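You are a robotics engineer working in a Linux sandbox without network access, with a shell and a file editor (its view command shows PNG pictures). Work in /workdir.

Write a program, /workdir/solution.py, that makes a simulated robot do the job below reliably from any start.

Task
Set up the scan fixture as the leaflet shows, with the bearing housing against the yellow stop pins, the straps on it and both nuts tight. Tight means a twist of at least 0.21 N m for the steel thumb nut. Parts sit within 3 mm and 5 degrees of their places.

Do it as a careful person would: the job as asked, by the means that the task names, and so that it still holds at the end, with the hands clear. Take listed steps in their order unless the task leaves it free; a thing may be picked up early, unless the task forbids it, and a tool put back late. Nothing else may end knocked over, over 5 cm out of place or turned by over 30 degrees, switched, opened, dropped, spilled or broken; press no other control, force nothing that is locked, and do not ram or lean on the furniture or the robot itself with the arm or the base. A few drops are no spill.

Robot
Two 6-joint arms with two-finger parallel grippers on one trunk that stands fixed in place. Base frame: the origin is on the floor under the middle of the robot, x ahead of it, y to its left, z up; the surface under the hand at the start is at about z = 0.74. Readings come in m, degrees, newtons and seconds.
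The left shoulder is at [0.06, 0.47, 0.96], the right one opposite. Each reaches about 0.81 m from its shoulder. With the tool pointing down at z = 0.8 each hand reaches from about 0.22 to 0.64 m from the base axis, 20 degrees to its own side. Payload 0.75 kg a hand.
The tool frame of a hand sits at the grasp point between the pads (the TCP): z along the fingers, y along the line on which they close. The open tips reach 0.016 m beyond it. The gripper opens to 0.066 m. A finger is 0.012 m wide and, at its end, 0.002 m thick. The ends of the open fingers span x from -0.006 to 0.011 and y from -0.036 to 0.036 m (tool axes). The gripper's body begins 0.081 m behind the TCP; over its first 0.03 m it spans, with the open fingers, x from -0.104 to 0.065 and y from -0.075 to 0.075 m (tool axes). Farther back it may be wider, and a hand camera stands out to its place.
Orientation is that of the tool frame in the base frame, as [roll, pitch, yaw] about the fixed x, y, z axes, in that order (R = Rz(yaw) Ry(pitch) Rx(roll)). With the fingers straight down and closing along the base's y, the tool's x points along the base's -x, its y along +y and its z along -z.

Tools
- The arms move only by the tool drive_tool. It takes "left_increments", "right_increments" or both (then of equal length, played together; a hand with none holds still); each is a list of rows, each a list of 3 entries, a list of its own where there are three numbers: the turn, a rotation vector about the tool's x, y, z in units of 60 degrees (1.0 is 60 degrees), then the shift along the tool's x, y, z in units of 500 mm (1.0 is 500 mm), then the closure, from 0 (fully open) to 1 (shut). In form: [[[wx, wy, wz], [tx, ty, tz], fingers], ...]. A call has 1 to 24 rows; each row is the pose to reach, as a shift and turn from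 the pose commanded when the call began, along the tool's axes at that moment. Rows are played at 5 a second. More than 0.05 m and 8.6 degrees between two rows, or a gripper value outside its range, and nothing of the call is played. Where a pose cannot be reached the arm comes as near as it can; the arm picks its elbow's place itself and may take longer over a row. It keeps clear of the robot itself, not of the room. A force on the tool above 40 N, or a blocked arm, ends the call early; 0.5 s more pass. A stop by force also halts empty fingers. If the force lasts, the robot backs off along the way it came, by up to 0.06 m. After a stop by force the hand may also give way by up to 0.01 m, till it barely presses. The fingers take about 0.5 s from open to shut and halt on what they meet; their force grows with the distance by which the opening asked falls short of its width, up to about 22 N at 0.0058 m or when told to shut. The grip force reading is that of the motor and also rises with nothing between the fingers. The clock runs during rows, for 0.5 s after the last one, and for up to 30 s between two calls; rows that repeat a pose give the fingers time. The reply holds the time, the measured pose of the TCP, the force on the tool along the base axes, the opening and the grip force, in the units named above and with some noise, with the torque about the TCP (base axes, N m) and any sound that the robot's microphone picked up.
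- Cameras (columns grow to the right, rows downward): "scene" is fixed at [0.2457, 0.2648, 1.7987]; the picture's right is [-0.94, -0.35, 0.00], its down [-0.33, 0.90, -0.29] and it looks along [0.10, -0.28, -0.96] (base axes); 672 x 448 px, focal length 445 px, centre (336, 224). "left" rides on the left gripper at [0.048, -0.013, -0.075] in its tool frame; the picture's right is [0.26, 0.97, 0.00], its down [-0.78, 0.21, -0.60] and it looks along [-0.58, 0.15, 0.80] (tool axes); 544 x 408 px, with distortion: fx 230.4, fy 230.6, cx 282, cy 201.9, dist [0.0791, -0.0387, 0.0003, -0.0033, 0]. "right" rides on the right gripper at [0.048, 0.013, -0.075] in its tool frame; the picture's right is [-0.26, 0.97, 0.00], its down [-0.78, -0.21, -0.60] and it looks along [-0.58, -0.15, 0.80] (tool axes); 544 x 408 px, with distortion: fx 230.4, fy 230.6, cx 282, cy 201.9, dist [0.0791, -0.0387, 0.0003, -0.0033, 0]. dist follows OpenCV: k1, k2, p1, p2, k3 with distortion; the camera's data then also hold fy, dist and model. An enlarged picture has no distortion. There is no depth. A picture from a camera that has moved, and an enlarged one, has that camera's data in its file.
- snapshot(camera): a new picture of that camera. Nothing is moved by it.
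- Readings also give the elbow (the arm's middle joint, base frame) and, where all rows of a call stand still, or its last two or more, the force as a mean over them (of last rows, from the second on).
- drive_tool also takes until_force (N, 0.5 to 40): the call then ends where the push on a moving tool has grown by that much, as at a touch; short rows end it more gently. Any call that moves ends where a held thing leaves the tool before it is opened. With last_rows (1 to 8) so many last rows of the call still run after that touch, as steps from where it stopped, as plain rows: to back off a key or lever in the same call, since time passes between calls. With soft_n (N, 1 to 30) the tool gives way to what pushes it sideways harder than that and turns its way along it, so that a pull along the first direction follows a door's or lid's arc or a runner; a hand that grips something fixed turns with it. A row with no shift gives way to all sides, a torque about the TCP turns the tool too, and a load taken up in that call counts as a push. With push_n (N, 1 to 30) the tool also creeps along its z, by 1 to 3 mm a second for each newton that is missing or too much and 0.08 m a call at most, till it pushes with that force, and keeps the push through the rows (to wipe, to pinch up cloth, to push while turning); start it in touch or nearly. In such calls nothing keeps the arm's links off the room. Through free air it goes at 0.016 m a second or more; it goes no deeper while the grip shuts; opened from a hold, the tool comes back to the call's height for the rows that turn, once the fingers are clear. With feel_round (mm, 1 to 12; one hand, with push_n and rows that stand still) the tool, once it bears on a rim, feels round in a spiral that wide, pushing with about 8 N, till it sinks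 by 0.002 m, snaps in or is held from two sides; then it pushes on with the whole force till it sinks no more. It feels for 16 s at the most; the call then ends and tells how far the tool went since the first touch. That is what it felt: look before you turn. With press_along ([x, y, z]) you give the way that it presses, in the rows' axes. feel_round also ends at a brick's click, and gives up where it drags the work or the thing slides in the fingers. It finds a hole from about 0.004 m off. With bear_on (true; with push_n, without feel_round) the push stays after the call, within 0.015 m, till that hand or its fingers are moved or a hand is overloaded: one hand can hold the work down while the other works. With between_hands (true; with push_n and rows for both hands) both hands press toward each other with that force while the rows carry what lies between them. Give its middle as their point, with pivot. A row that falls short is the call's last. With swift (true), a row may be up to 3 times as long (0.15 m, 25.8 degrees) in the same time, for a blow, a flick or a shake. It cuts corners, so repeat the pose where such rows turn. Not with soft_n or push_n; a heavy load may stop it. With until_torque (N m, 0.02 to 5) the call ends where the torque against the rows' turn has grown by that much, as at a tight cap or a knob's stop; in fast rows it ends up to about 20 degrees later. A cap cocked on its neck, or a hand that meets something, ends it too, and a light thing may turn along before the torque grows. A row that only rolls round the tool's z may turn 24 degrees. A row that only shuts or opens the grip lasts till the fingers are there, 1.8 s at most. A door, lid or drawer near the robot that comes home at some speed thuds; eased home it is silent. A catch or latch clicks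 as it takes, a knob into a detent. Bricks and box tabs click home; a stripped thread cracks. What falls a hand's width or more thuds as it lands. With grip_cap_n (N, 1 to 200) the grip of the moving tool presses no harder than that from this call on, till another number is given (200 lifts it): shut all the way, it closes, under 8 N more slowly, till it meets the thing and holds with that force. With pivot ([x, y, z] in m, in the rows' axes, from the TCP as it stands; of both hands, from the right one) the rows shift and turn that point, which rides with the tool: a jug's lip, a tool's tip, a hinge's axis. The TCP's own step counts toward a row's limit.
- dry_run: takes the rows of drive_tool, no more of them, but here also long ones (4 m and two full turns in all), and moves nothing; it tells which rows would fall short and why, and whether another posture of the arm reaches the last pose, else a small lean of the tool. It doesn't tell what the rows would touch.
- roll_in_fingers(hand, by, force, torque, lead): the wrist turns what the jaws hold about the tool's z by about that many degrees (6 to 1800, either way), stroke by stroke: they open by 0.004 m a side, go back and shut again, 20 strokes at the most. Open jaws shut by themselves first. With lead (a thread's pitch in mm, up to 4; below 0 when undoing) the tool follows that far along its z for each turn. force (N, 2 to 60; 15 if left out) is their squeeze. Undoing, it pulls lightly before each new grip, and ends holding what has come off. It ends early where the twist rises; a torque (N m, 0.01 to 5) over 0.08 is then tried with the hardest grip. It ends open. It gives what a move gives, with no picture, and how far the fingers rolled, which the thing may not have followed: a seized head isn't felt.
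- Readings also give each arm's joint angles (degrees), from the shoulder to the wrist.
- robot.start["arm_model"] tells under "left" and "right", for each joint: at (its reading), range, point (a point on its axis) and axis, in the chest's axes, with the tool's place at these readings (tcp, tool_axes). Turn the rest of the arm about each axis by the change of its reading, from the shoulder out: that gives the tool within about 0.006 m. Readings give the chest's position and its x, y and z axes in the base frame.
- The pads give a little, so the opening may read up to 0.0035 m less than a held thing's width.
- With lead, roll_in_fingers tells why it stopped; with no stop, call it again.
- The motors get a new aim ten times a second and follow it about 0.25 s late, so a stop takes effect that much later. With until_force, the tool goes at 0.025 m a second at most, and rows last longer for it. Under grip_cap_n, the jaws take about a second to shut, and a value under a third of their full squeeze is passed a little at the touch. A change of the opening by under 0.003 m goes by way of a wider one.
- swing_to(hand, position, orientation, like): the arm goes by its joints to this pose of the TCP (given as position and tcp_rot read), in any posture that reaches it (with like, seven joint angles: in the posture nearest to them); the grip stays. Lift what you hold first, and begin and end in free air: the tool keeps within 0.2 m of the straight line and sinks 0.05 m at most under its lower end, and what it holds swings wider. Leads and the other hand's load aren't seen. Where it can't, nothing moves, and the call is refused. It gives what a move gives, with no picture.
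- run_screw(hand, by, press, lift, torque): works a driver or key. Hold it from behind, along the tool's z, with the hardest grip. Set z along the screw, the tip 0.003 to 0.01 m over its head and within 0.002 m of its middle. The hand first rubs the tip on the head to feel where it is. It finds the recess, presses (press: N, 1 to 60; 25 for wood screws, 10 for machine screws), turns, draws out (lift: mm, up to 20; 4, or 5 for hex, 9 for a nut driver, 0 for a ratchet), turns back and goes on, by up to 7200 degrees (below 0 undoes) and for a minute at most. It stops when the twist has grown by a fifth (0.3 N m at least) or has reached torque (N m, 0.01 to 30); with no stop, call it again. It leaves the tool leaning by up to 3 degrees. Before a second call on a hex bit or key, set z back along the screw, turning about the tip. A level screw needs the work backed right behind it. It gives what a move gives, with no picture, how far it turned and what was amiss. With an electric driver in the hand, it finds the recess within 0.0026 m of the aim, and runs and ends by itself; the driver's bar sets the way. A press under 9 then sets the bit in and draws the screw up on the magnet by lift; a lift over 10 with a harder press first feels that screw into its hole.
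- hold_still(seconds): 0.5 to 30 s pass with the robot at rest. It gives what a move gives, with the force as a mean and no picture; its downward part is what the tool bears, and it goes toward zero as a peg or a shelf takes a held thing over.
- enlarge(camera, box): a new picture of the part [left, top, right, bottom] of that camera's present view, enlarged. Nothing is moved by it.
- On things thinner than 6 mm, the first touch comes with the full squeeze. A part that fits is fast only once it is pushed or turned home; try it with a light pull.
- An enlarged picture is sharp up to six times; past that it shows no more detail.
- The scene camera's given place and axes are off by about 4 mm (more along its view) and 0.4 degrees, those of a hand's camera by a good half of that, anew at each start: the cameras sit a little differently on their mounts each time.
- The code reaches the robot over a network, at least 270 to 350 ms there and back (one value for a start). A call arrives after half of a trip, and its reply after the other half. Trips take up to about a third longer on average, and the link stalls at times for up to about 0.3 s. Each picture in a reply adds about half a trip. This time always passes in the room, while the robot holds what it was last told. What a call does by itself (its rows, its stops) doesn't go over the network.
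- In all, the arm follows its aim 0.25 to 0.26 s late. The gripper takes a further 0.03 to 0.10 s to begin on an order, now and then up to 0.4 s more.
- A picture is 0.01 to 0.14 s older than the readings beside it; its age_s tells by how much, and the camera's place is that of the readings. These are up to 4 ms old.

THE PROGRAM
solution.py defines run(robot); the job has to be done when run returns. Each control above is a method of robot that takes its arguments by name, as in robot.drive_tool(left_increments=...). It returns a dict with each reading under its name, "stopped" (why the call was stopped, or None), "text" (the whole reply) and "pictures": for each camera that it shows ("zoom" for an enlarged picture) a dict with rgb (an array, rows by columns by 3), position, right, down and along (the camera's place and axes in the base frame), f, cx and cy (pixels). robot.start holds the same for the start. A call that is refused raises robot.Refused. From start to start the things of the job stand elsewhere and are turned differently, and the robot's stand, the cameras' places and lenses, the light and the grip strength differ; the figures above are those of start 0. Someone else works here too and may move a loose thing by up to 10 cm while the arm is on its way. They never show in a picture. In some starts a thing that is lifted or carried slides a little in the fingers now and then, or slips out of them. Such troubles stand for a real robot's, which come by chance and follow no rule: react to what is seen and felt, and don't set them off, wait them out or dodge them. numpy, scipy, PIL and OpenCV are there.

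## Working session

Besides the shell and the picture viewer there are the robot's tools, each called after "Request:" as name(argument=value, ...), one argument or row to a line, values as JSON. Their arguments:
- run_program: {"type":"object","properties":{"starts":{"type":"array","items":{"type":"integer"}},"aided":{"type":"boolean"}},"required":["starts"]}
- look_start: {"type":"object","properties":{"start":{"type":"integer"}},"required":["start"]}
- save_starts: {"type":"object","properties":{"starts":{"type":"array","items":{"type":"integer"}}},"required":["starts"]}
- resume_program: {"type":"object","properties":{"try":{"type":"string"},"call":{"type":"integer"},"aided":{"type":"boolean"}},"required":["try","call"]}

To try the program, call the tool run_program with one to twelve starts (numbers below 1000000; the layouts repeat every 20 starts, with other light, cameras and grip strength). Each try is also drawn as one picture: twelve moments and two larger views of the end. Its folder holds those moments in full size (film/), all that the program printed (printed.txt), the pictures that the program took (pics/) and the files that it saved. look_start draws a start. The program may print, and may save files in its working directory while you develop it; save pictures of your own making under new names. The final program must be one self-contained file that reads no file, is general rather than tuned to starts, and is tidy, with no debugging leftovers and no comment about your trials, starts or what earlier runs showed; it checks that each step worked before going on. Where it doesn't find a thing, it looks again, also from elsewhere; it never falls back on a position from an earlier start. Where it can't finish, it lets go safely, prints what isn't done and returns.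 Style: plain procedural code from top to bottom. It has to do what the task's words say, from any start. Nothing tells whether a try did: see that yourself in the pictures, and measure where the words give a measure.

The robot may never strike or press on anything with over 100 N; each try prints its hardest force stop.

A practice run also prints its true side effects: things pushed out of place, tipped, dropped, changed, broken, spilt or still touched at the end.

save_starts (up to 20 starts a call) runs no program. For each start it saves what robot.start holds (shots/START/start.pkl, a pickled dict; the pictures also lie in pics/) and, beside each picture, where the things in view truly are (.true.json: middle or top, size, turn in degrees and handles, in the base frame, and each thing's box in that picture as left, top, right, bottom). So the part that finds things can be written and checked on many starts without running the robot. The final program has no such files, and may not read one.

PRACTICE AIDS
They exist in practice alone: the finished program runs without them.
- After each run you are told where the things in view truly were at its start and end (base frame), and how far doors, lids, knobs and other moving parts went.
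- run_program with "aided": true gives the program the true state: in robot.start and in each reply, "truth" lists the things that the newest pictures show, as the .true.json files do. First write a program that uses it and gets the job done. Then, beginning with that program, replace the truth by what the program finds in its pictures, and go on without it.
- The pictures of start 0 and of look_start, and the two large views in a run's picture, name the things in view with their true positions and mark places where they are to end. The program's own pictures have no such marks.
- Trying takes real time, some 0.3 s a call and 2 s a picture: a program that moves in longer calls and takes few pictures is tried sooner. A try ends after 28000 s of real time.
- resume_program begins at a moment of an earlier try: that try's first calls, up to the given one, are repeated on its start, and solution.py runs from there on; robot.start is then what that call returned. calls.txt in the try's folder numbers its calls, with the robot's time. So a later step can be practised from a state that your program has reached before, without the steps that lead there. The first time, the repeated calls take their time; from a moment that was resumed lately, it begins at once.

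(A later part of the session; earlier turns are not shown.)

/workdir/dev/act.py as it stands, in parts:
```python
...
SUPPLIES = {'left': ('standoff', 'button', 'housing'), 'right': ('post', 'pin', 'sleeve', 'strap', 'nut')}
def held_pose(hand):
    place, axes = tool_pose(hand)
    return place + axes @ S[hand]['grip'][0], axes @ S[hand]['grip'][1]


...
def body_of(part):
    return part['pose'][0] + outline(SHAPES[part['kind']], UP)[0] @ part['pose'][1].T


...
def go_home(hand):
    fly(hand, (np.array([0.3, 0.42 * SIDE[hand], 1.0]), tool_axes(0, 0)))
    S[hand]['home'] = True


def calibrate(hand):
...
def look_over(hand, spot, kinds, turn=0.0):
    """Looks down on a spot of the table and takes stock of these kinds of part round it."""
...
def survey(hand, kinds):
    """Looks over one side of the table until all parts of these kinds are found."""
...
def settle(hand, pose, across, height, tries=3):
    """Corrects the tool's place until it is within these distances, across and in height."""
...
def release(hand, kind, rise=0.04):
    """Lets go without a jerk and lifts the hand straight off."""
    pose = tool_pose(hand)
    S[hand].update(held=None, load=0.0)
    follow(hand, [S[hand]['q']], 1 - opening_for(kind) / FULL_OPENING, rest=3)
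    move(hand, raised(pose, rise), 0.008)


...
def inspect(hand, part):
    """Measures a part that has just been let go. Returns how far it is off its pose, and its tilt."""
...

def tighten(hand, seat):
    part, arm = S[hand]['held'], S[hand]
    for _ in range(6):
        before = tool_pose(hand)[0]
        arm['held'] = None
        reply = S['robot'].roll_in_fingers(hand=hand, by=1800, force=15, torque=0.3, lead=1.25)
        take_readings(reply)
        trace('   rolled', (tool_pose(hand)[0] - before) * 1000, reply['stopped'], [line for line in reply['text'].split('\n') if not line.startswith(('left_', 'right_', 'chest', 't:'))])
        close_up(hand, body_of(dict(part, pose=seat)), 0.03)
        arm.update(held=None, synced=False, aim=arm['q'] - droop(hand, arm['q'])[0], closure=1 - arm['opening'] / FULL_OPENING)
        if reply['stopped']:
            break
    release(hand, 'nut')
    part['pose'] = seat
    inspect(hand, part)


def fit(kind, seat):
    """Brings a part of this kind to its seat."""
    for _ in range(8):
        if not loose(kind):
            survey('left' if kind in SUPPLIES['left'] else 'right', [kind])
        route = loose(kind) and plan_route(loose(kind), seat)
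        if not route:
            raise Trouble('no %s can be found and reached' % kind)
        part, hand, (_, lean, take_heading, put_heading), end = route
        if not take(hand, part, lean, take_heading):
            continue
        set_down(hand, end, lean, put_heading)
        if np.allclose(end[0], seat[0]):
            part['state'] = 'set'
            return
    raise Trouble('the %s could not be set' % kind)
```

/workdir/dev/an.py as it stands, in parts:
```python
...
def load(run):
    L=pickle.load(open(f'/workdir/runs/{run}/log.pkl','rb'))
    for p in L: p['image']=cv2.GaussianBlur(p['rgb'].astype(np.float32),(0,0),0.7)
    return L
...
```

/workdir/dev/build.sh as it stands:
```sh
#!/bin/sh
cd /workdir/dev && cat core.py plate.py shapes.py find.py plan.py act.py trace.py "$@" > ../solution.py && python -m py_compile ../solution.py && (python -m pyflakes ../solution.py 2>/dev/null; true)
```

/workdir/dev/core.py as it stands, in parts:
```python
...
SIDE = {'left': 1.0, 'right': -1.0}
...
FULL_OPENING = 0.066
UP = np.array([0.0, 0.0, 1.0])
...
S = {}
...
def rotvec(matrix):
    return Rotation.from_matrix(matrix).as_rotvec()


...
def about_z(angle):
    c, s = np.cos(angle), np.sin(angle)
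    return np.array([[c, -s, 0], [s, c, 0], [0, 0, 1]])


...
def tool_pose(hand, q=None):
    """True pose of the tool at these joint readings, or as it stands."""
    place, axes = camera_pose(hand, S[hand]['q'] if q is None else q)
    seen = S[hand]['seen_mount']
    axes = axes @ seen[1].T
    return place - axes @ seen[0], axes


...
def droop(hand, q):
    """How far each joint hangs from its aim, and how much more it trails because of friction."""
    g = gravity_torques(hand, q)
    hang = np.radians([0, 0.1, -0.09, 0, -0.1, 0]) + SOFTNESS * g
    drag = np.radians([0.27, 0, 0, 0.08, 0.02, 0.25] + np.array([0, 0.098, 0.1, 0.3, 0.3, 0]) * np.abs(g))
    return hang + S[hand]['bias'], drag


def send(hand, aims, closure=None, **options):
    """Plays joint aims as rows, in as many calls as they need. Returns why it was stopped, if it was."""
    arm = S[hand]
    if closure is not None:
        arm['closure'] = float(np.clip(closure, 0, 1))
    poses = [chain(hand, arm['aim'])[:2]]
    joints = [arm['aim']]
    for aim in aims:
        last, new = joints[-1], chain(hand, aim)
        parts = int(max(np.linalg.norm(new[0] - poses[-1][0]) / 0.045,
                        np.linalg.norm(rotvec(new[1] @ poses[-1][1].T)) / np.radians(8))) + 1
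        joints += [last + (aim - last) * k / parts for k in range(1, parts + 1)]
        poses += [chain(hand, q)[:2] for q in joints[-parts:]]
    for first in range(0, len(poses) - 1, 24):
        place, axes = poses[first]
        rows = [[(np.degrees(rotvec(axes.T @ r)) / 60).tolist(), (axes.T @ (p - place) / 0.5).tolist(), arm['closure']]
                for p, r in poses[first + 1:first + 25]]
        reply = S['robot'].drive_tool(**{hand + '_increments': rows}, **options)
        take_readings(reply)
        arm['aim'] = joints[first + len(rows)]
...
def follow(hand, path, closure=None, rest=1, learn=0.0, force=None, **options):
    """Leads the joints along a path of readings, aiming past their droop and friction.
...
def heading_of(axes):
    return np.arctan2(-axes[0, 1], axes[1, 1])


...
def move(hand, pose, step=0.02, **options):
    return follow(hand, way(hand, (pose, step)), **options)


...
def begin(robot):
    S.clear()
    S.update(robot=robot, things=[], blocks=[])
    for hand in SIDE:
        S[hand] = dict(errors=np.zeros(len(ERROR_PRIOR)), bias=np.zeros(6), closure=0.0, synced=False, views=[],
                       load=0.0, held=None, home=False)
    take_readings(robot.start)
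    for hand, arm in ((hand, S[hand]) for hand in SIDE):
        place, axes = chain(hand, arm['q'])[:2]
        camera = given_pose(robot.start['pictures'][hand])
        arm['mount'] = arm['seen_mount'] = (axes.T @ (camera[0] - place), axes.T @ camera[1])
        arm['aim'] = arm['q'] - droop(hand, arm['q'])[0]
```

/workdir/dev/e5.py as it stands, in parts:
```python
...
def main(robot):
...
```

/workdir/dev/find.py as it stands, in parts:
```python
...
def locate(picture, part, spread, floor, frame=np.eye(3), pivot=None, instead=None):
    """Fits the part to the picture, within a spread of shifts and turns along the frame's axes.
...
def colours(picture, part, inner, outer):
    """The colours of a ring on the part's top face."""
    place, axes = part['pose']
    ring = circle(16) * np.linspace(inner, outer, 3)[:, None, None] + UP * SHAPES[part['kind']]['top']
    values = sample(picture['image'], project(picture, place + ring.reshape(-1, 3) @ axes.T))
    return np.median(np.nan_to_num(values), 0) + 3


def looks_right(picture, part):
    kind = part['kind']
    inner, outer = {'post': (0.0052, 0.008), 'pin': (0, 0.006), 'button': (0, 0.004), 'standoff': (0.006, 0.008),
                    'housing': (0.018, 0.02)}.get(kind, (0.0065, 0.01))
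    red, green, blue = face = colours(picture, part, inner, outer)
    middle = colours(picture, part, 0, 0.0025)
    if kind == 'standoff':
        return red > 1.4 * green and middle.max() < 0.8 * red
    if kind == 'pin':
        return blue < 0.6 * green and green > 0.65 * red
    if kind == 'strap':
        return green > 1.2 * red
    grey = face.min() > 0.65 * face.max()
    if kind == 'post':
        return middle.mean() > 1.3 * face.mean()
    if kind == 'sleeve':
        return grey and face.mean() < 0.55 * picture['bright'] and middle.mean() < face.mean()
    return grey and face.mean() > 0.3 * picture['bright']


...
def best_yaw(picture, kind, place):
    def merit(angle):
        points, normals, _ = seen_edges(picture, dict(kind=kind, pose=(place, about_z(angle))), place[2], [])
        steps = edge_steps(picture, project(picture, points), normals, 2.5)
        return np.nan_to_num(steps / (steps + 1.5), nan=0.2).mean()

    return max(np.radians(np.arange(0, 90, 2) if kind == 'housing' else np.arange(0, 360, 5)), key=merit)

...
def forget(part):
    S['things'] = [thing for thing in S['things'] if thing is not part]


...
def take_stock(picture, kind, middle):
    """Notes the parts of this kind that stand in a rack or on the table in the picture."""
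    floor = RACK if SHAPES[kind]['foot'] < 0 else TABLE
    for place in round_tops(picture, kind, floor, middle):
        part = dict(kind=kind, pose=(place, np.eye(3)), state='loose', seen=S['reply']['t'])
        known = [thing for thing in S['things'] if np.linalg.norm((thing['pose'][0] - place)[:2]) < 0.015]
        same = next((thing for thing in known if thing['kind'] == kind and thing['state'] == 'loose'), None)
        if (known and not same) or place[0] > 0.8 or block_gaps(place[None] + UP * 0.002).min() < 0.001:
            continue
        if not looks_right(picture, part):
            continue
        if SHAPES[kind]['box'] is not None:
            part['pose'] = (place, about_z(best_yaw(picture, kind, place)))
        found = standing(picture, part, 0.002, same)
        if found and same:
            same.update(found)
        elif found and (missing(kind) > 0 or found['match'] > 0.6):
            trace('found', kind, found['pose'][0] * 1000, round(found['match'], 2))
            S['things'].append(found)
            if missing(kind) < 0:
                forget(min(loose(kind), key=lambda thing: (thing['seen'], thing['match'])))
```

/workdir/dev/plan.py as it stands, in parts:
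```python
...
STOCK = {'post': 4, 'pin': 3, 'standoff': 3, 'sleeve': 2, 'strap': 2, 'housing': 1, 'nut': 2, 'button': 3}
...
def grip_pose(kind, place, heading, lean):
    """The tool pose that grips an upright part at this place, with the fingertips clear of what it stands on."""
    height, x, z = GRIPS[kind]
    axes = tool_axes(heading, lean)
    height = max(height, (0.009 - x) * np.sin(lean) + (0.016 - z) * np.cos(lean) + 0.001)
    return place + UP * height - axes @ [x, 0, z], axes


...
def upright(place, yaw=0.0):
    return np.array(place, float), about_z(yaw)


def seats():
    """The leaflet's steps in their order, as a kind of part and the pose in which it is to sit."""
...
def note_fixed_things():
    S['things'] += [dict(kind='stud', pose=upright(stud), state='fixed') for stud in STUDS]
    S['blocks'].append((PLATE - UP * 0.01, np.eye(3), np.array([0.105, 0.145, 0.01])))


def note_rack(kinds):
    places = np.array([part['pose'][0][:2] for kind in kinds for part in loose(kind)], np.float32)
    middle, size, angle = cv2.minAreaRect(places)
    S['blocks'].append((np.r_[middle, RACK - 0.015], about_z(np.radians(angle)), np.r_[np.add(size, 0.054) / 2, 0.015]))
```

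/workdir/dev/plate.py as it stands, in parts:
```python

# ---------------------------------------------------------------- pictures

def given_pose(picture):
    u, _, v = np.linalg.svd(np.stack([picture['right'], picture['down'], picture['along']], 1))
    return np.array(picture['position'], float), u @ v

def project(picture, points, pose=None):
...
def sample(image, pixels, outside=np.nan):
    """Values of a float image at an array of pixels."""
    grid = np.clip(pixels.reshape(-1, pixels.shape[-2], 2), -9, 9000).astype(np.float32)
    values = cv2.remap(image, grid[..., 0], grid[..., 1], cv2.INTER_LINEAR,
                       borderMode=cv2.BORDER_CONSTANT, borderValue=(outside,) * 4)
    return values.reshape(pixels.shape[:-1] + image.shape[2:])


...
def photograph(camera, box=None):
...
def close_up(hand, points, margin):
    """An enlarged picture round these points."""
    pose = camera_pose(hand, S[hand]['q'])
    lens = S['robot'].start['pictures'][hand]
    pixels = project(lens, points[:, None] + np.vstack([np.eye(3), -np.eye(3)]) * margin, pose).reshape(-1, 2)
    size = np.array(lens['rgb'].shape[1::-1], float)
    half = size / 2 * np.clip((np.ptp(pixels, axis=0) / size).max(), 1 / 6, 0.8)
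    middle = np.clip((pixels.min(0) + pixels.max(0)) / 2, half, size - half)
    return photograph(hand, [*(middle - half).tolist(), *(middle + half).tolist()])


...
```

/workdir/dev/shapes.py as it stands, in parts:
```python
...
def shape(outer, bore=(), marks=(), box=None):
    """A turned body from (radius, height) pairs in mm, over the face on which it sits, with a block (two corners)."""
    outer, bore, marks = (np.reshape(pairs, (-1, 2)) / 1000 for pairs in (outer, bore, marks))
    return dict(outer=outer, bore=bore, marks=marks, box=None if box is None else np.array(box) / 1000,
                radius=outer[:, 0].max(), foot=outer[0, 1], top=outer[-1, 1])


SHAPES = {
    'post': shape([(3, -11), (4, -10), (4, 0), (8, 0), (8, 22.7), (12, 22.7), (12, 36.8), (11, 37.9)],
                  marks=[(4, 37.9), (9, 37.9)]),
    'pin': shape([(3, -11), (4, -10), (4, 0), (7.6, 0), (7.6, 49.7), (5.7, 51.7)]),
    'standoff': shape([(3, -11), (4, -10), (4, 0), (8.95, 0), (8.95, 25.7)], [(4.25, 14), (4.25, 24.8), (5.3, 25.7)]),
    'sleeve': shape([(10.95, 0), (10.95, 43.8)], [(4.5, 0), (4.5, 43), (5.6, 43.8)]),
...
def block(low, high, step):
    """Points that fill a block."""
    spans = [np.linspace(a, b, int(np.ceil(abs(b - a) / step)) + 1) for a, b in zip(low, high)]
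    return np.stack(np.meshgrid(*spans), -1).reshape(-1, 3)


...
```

View /tmp/a.png

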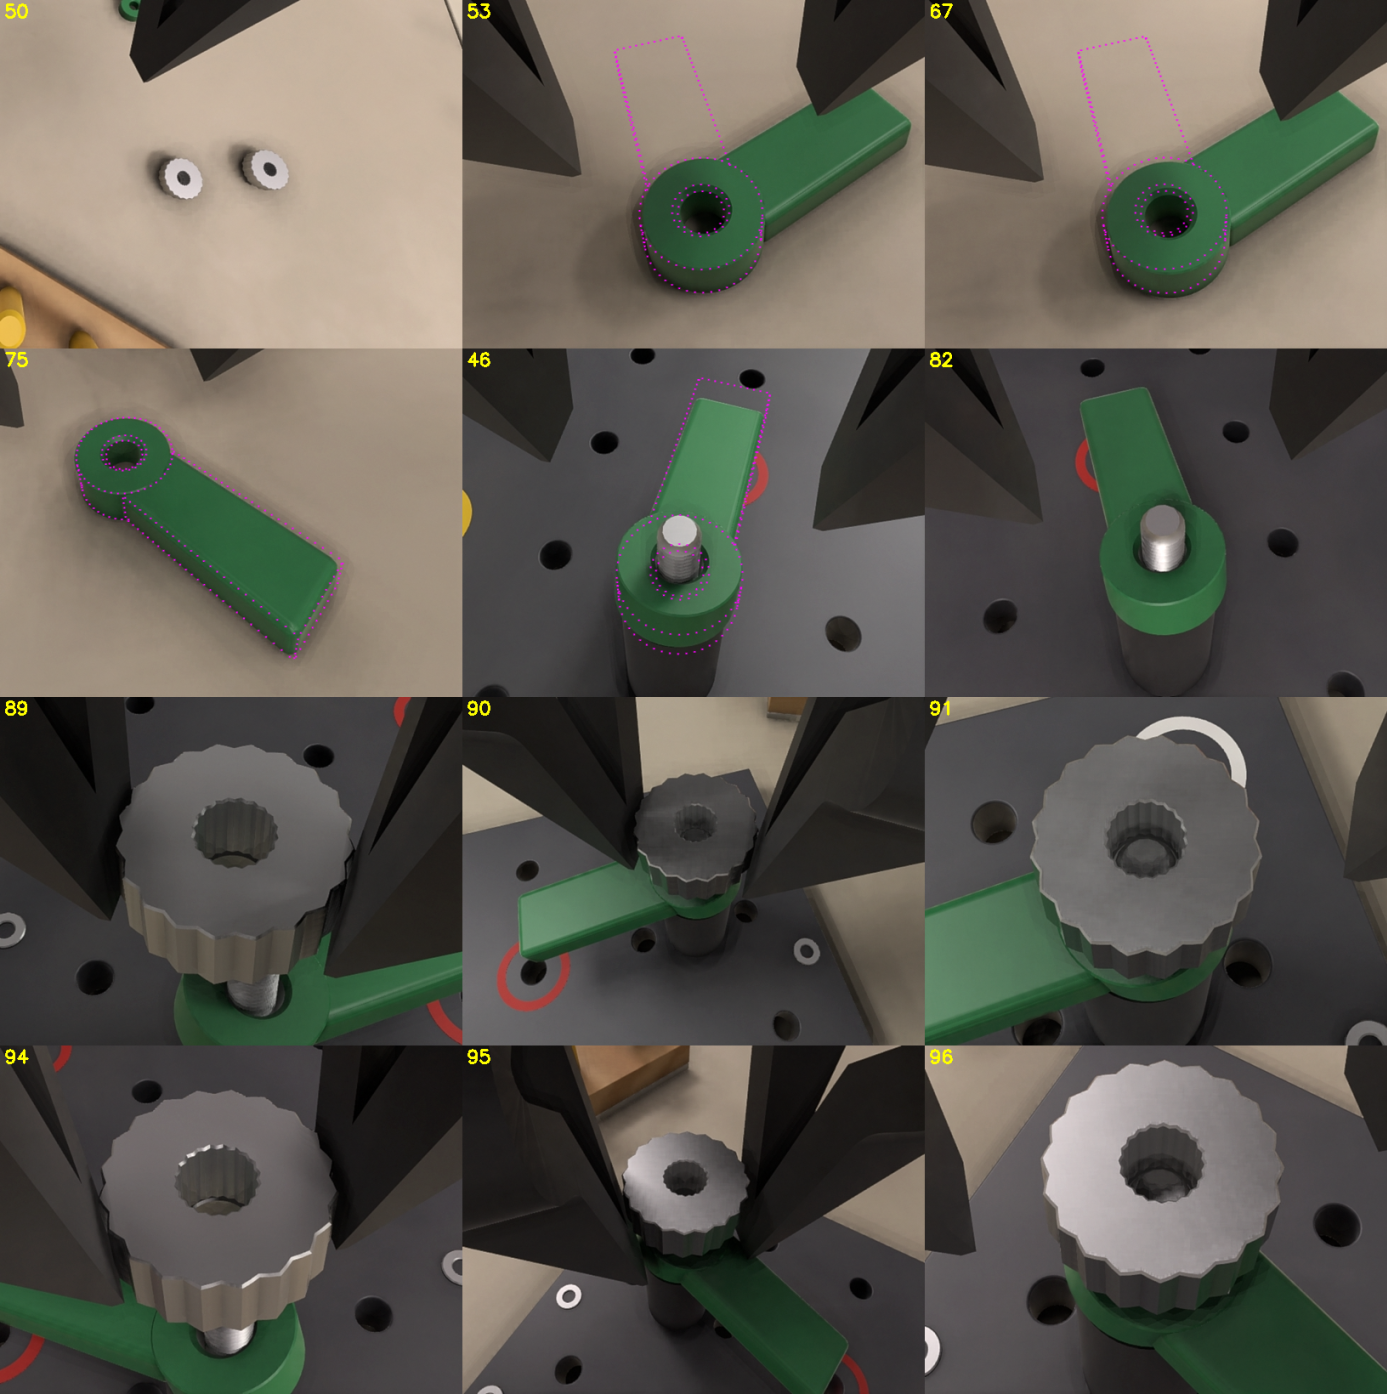

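```bash
cd /workdir && python - <<'E'
import pickle
s=pickle.load(open('shots/0/start.pkl','rb'))
m=s['arm_model']['left']
print(m.keys() if isinstance(m,dict) else type(m))
for j in (m['joints'] if 'joints' in m else m): print({k:v for k,v in j.items() if k in('at','range','name')})
E
cat > dev/trace.py <<'E'

import pickle, copy, os
LOG, CALLS, CKPT = [], [], []
np.set_printoptions(precision=2, suppress=True, linewidth=200)
TRACE = open('trace.txt', 'w')
def trace(*a):
    print('%6.1f' % S['reply']['t'], *a, file=TRACE, flush=True)
def trace_picture(p):
    LOG.append({k: v for k, v in p.items() if k not in ('image', 'hidden')})
    LOG[-1]['t'] = S['reply']['t']; LOG[-1]['tag'] = S.get('tag')
    if p['camera'] in SIDE: LOG[-1]['arm'] = {k: S[p['camera']].get(k) for k in ('errors', 'mount', 'seen_mount', 'grip')}; LOG[-1]['held'] = [i for i, t in enumerate(S['things']) if t is S[p['camera']]['held']]
    LOG[-1]['things'] = [dict(t) for t in S['things']]; LOG[-1]['blocks'] = list(S['blocks'])
def trace_call(h):
    r = S['reply']; CALLS.append(dict(t=r['t'], hand=h, aim=S[h]['aim'], q=S[h]['q'], force=r[h + '_ft_force'], torque=r[h + '_wrist_torque'], load=S[h]['load'], bias=S[h]['bias'], opening=S[h]['opening']))
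    for line in r['text'].split('\n'):
        if 'sound' in line.lower() or 'heard' in line.lower(): trace('SOUND', line)
class Counted:
    def __init__(self, robot): self.robot, self.n, self.start, self.Refused = robot, 0, robot.start, robot.Refused
    def __getattr__(self, name):
        def call(**k):
            self.n += 1
            return getattr(self.robot, name)(**k)
        return call
def checkpoint(label):
    state = copy.deepcopy({k: v for k, v in S.items() if k not in ('robot', 'reply')})
    CKPT.append(dict(label=label, n=S['robot'].n, t=S['reply']['t'], state=state, reply={k: v for k, v in S['reply'].items() if k not in ('pictures', 'truth')}))
    trace('== checkpoint', len(CKPT) - 1, label, 'call', S['robot'].n)
def restore(robot, run, index):
    c = pickle.load(open('/workdir/runs/%s/ckpt.pkl' % run, 'rb'))[index]
    S.clear(); S.update(c['state'], robot=robot, reply=c['reply']); robot.n = c['n']
    return c['label']
def run(robot):
    try: main(Counted(robot))
    finally:
        for name, data in (('calls', CALLS), ('log', LOG), ('ckpt', CKPT)): pickle.dump(data, open(name + '.pkl', 'wb'))
E
python - <<'E'
import re
p='/workdir/dev/core.py'; s=open(p).read()
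s=s.replace("""        parts = int(max(np.linalg.norm(new[0] - poses[-1][0]) / 0.045,
                        np.linalg.norm(rotvec(new[1] @ poses[-1][1].T)) / np.radians(8))) + 1
""","""        most = np.radians(20 if np.array_equal(aim[:5], last[:5]) else 8)
        parts = int(max(np.linalg.norm(new[0] - poses[-1][0]) / 0.045,
                        np.linalg.norm(rotvec(new[1] @ poses[-1][1].T)) / most)) + 1
""")
s=s.replace("""        arm['aim'] = arm['q'] - droop(hand, arm['q'])[0]
""","""        arm['aim'] = arm['q'] - droop(hand, arm['q'])[0]
        arm['lens'] = {key: value for key, value in robot.start['pictures'][hand].items() if key != 'rgb'}
""")
open(p,'w').write(s)
p='/workdir/dev/plate.py'; s=open(p).read()
s=s.replace("""    lens = S['robot'].start['pictures'][hand]
    pixels = project(lens, points""","""    pixels = project(S[hand]['lens'], points""").replace("""    size = np.array(lens['rgb'].shape[1::-1], float)
""","""    size = HAND_PICTURE
""").replace("""# ---------------------------------------------------------------- pictures
""","""# ---------------------------------------------------------------- pictures

HAND_PICTURE = np.array([544.0, 408.0])

""")
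open(p,'w').write(s)
E
python - <<'E'
import pickle,glob
for i in range(20):
    s=pickle.load(open(f'/workdir/shots/{i}/start.pkl','rb'))
    print(i,[(k,v['rgb'].shape[:2],round(v['f'])) for k,v in s['pictures'].items()])
E
```

```text
dict_keys(['at', 'range', 'point', 'axis', 'slides', 'tcp', 'tool_axes'])
0 [('scene', (448, 672), 445), ('right', (408, 544), 230), ('left', (408, 544), 230)]
1 [('scene', (448, 672), 516), ('right', (408, 544), 230), ('left', (408, 544), 230)]
2 [('scene', (448, 672), 519), ('right', (408, 544), 230), ('left', (408, 544), 230)]
3 [('scene', (448, 672), 609), ('right', (408, 544), 230), ('left', (408, 544), 230)]
4 [('scene', (448, 672), 615), ('right', (408, 544), 230), ('left', (408, 544), 230)]
5 [('scene', (448, 672), 559), ('right', (408, 544), 230), ('left', (408, 544), 230)]
6 [('scene', (448, 672), 578), ('right', (408, 544), 230), ('left', (408, 544), 230)]
7 [('scene', (448, 672), 548), ('right', (408, 544), 230), ('left', (408, 544), 230)]
8 [('scene', (448, 672), 533), ('right', (408, 544), 230), ('left', (408, 544), 230)]
9 [('scene', (448, 672), 446), ('right', (408, 544), 230), ('left', (408, 544), 230)]
10 [('scene', (448, 672), 464), ('right', (408, 544), 230), ('left', (408, 544), 230)]
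11 [('scene', (448, 672), 449), ('right', (408, 544), 230), ('left', (408, 544), 230)]
12 [('scene', (448, 672), 579), ('right', (408, 544), 230), ('left', (408, 544), 230)]
13 [('scene', (448, 672), 433), ('right', (408, 544), 230), ('left', (408, 544), 230)]
14 [('scene', (448, 672), 486), ('right', (408, 544), 230), ('left', (408, 544), 230)]
15 [('scene', (448, 672), 615), ('right', (408, 544), 230), ('left', (408, 544), 230)]
16 [('scene', (448, 672), 444), ('right', (408, 544), 230), ('left', (408, 544), 230)]
17 [('scene', (448, 672), 610), ('right', (408, 544), 230), ('left', (408, 544), 230)]
18 [('scene', (448, 672), 615), ('right', (408, 544), 230), ('left', (408, 544), 230)]
19 [('scene', (448, 672), 519), ('right', (408, 544), 230), ('left', (408, 544), 230)]Traceback (most recent call last):
  File "<stdin>", line 5, in <module>
AttributeError: 'str' object has no attribute 'items'
```

```bash
cd /workdir && python - <<'E'
import pickle
s=pickle.load(open('shots/0/start.pkl','rb'))
print(s['arm_model']['left']['range'], s['arm_model']['right']['range'])
E
python - <<'E'
p='/workdir/dev/act.py'; s=open(p).read()
a=s.index('def tighten'); b=s.index('def fit(')
s=s[:a]+'''def roll_to(hand, angle, **options):
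    """Turns the wrist alone until its joint's aim is this angle."""
    return send(hand, [np.r_[S[hand]['aim'][:5], angle]], **options)


def twist(hand):
    """The torque with which the hand turns clockwise."""
    return S['reply'][hand + '_wrist_torque'][2]


def tighten(hand, seat):
    """Screws the held nut down, stroke by stroke."""
    nut, arm = S[hand]['held'], S[hand]
    nut['pose'] = upright(np.r_[seat[0][:2], held_pose(hand)[0][2]])
    arm['held'] = None
    clockwise = SIDE[hand]
    opening = 1 - 0.04 / FULL_OPENING
    for stroke in range(12):
        send(hand, [arm['aim']] * 3, opening)
        roll_to(hand, -clockwise * 2.6)
        found = locate(close_up(hand, body_of(nut), 0.008), nut, [0.001, 0.001, 0.005, 0.02, 0.02, 1e-6], seat[0][2])
        trace('   nut at', (found['pose'][0] - seat[0]) * 1000, round(found['match'], 2))
        if found['match'] > 0.4:
            nut['pose'] = upright(np.r_[seat[0][:2], found['pose'][0][2]])
        pose = grip_pose('nut', nut['pose'][0], heading_of(tool_pose(hand)[1]), 0)
        move(hand, pose, 0.003)
        settle(hand, pose, 0.0012, 0.0015)
        send(hand, [arm['aim']], 1.0)
        if stroke < 2:
            follow(hand, [arm['q']], force=-3 * UP)
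        trace('   shut', arm['opening'] * 1000, (tool_pose(hand)[0] - pose[0]) * 1000, twist(hand))
        seen = []
        for angle in np.linspace(-2.6, 2.6, 7)[1:]:
            roll_to(hand, clockwise * angle)
            seen.append((twist(hand), np.degrees(arm['aim'][5] - arm['q'][5]), arm['opening'] * 1000, *((tool_pose(hand)[0] - pose[0]) * 1000)))
            if abs(twist(hand)) > 0.3:
                break
        trace('   twist, lag, opening, xyz\\n', np.array(seen).T)
        if abs(twist(hand)) > 0.3:
            break
    close_up(hand, body_of(dict(nut, pose=seat)), 0.04)
    release(hand, 'nut')
    nut['pose'] = seat
    inspect(hand, nut)


'''+s[b:]
open(p,'w').write(s)
p='/workdir/dev/find.py'; s=open(p).read()
s=s.replace("""        return green > 1.2 * red
""","""        return green > 1.2 * red and green_bar(picture, part['pose']) > 0.6
""").replace('''def looks_right(''','''def green_bar(picture, pose):
    """How much of a strap's bar in this pose the picture shows as green."""
    face = block((0.015, -0.007, 0.0085), (0.047, 0.007, 0.0085), 0.004)
    red, green, _ = sample(picture['image'], project(picture, pose[0] + face @ pose[1].T), 0).T
    return np.mean(green > 1.2 * red + 3)


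def looks_right(''').replace("""        return np.nan_to_num(steps / (steps + 1.5), nan=0.2).mean()

""","""        colour = green_bar(picture, upright(place, angle)) if kind == 'strap' else 0
        return np.nan_to_num(steps / (steps + 1.5), nan=0.2).mean() + colour

""").replace("""        if not looks_right(picture, part):
            continue
        if SHAPES[kind]['box'] is not None:
            part['pose'] = (place, about_z(best_yaw(picture, kind, place)))
""","""        if kind != 'strap' and not looks_right(picture, part):
            continue
        if kind == 'strap' and np.subtract(*colours(picture, part, 0.0065, 0.01)[:2]) > 0:
            continue
        if SHAPES[kind]['box'] is not None:
            part['pose'] = (place, about_z(best_yaw(picture, kind, place)))
""")
open(p,'w').write(s)
E
cat > dev/e6.py <<'E'
def main(robot):
    begin(robot)
    note_fixed_things()
    for hand in SIDE:
        go_home(hand)
    for hand in SIDE:
        calibrate(hand)
        survey(hand, SUPPLIES[hand])
        note_rack(SUPPLIES[hand][:2])
    for index, (kind, seat) in enumerate(seats()):
        S['tag'] = kind
        checkpoint((index, kind))
        try: fit(kind, seat)
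        except Trouble as t:
            trace('TROUBLE', t)
            for h in SIDE:
                if S[h]['held']:
                    part = S[h]['held']; trace('  at', held_pose(h)[0]); checkpoint((index, kind, 'dropped')); forget(part); release(h, kind); STOCK[kind] -= 1
                    S['tag'] = 'drop'; look_over(h, tool_pose(h)[0], []); photograph(h); photograph('scene')
    for hand in SIDE:
        go_home(hand)
E
dev/build.sh e6.py
```

```text
[[-175.0, 175.0], [-104.0, 70.0], [0.0, 0.0], [2.0, 178.0], [-175.0, 175.0], [-105.0, 126.0], [-175.0, 175.0]] [[-175.0, 175.0], [-104.0, 70.0], [0.0, 0.0], [2.0, 178.0], [-175.0, 175.0], [-105.0, 126.0], [-175.0, 175.0]]
```

```bash
cd /workdir && sed -i 's/    clockwise = SIDE\[hand\]/    clockwise = -SIDE[hand]/' dev/act.py && dev/build.sh e6.py
```

```text
(no output)
```

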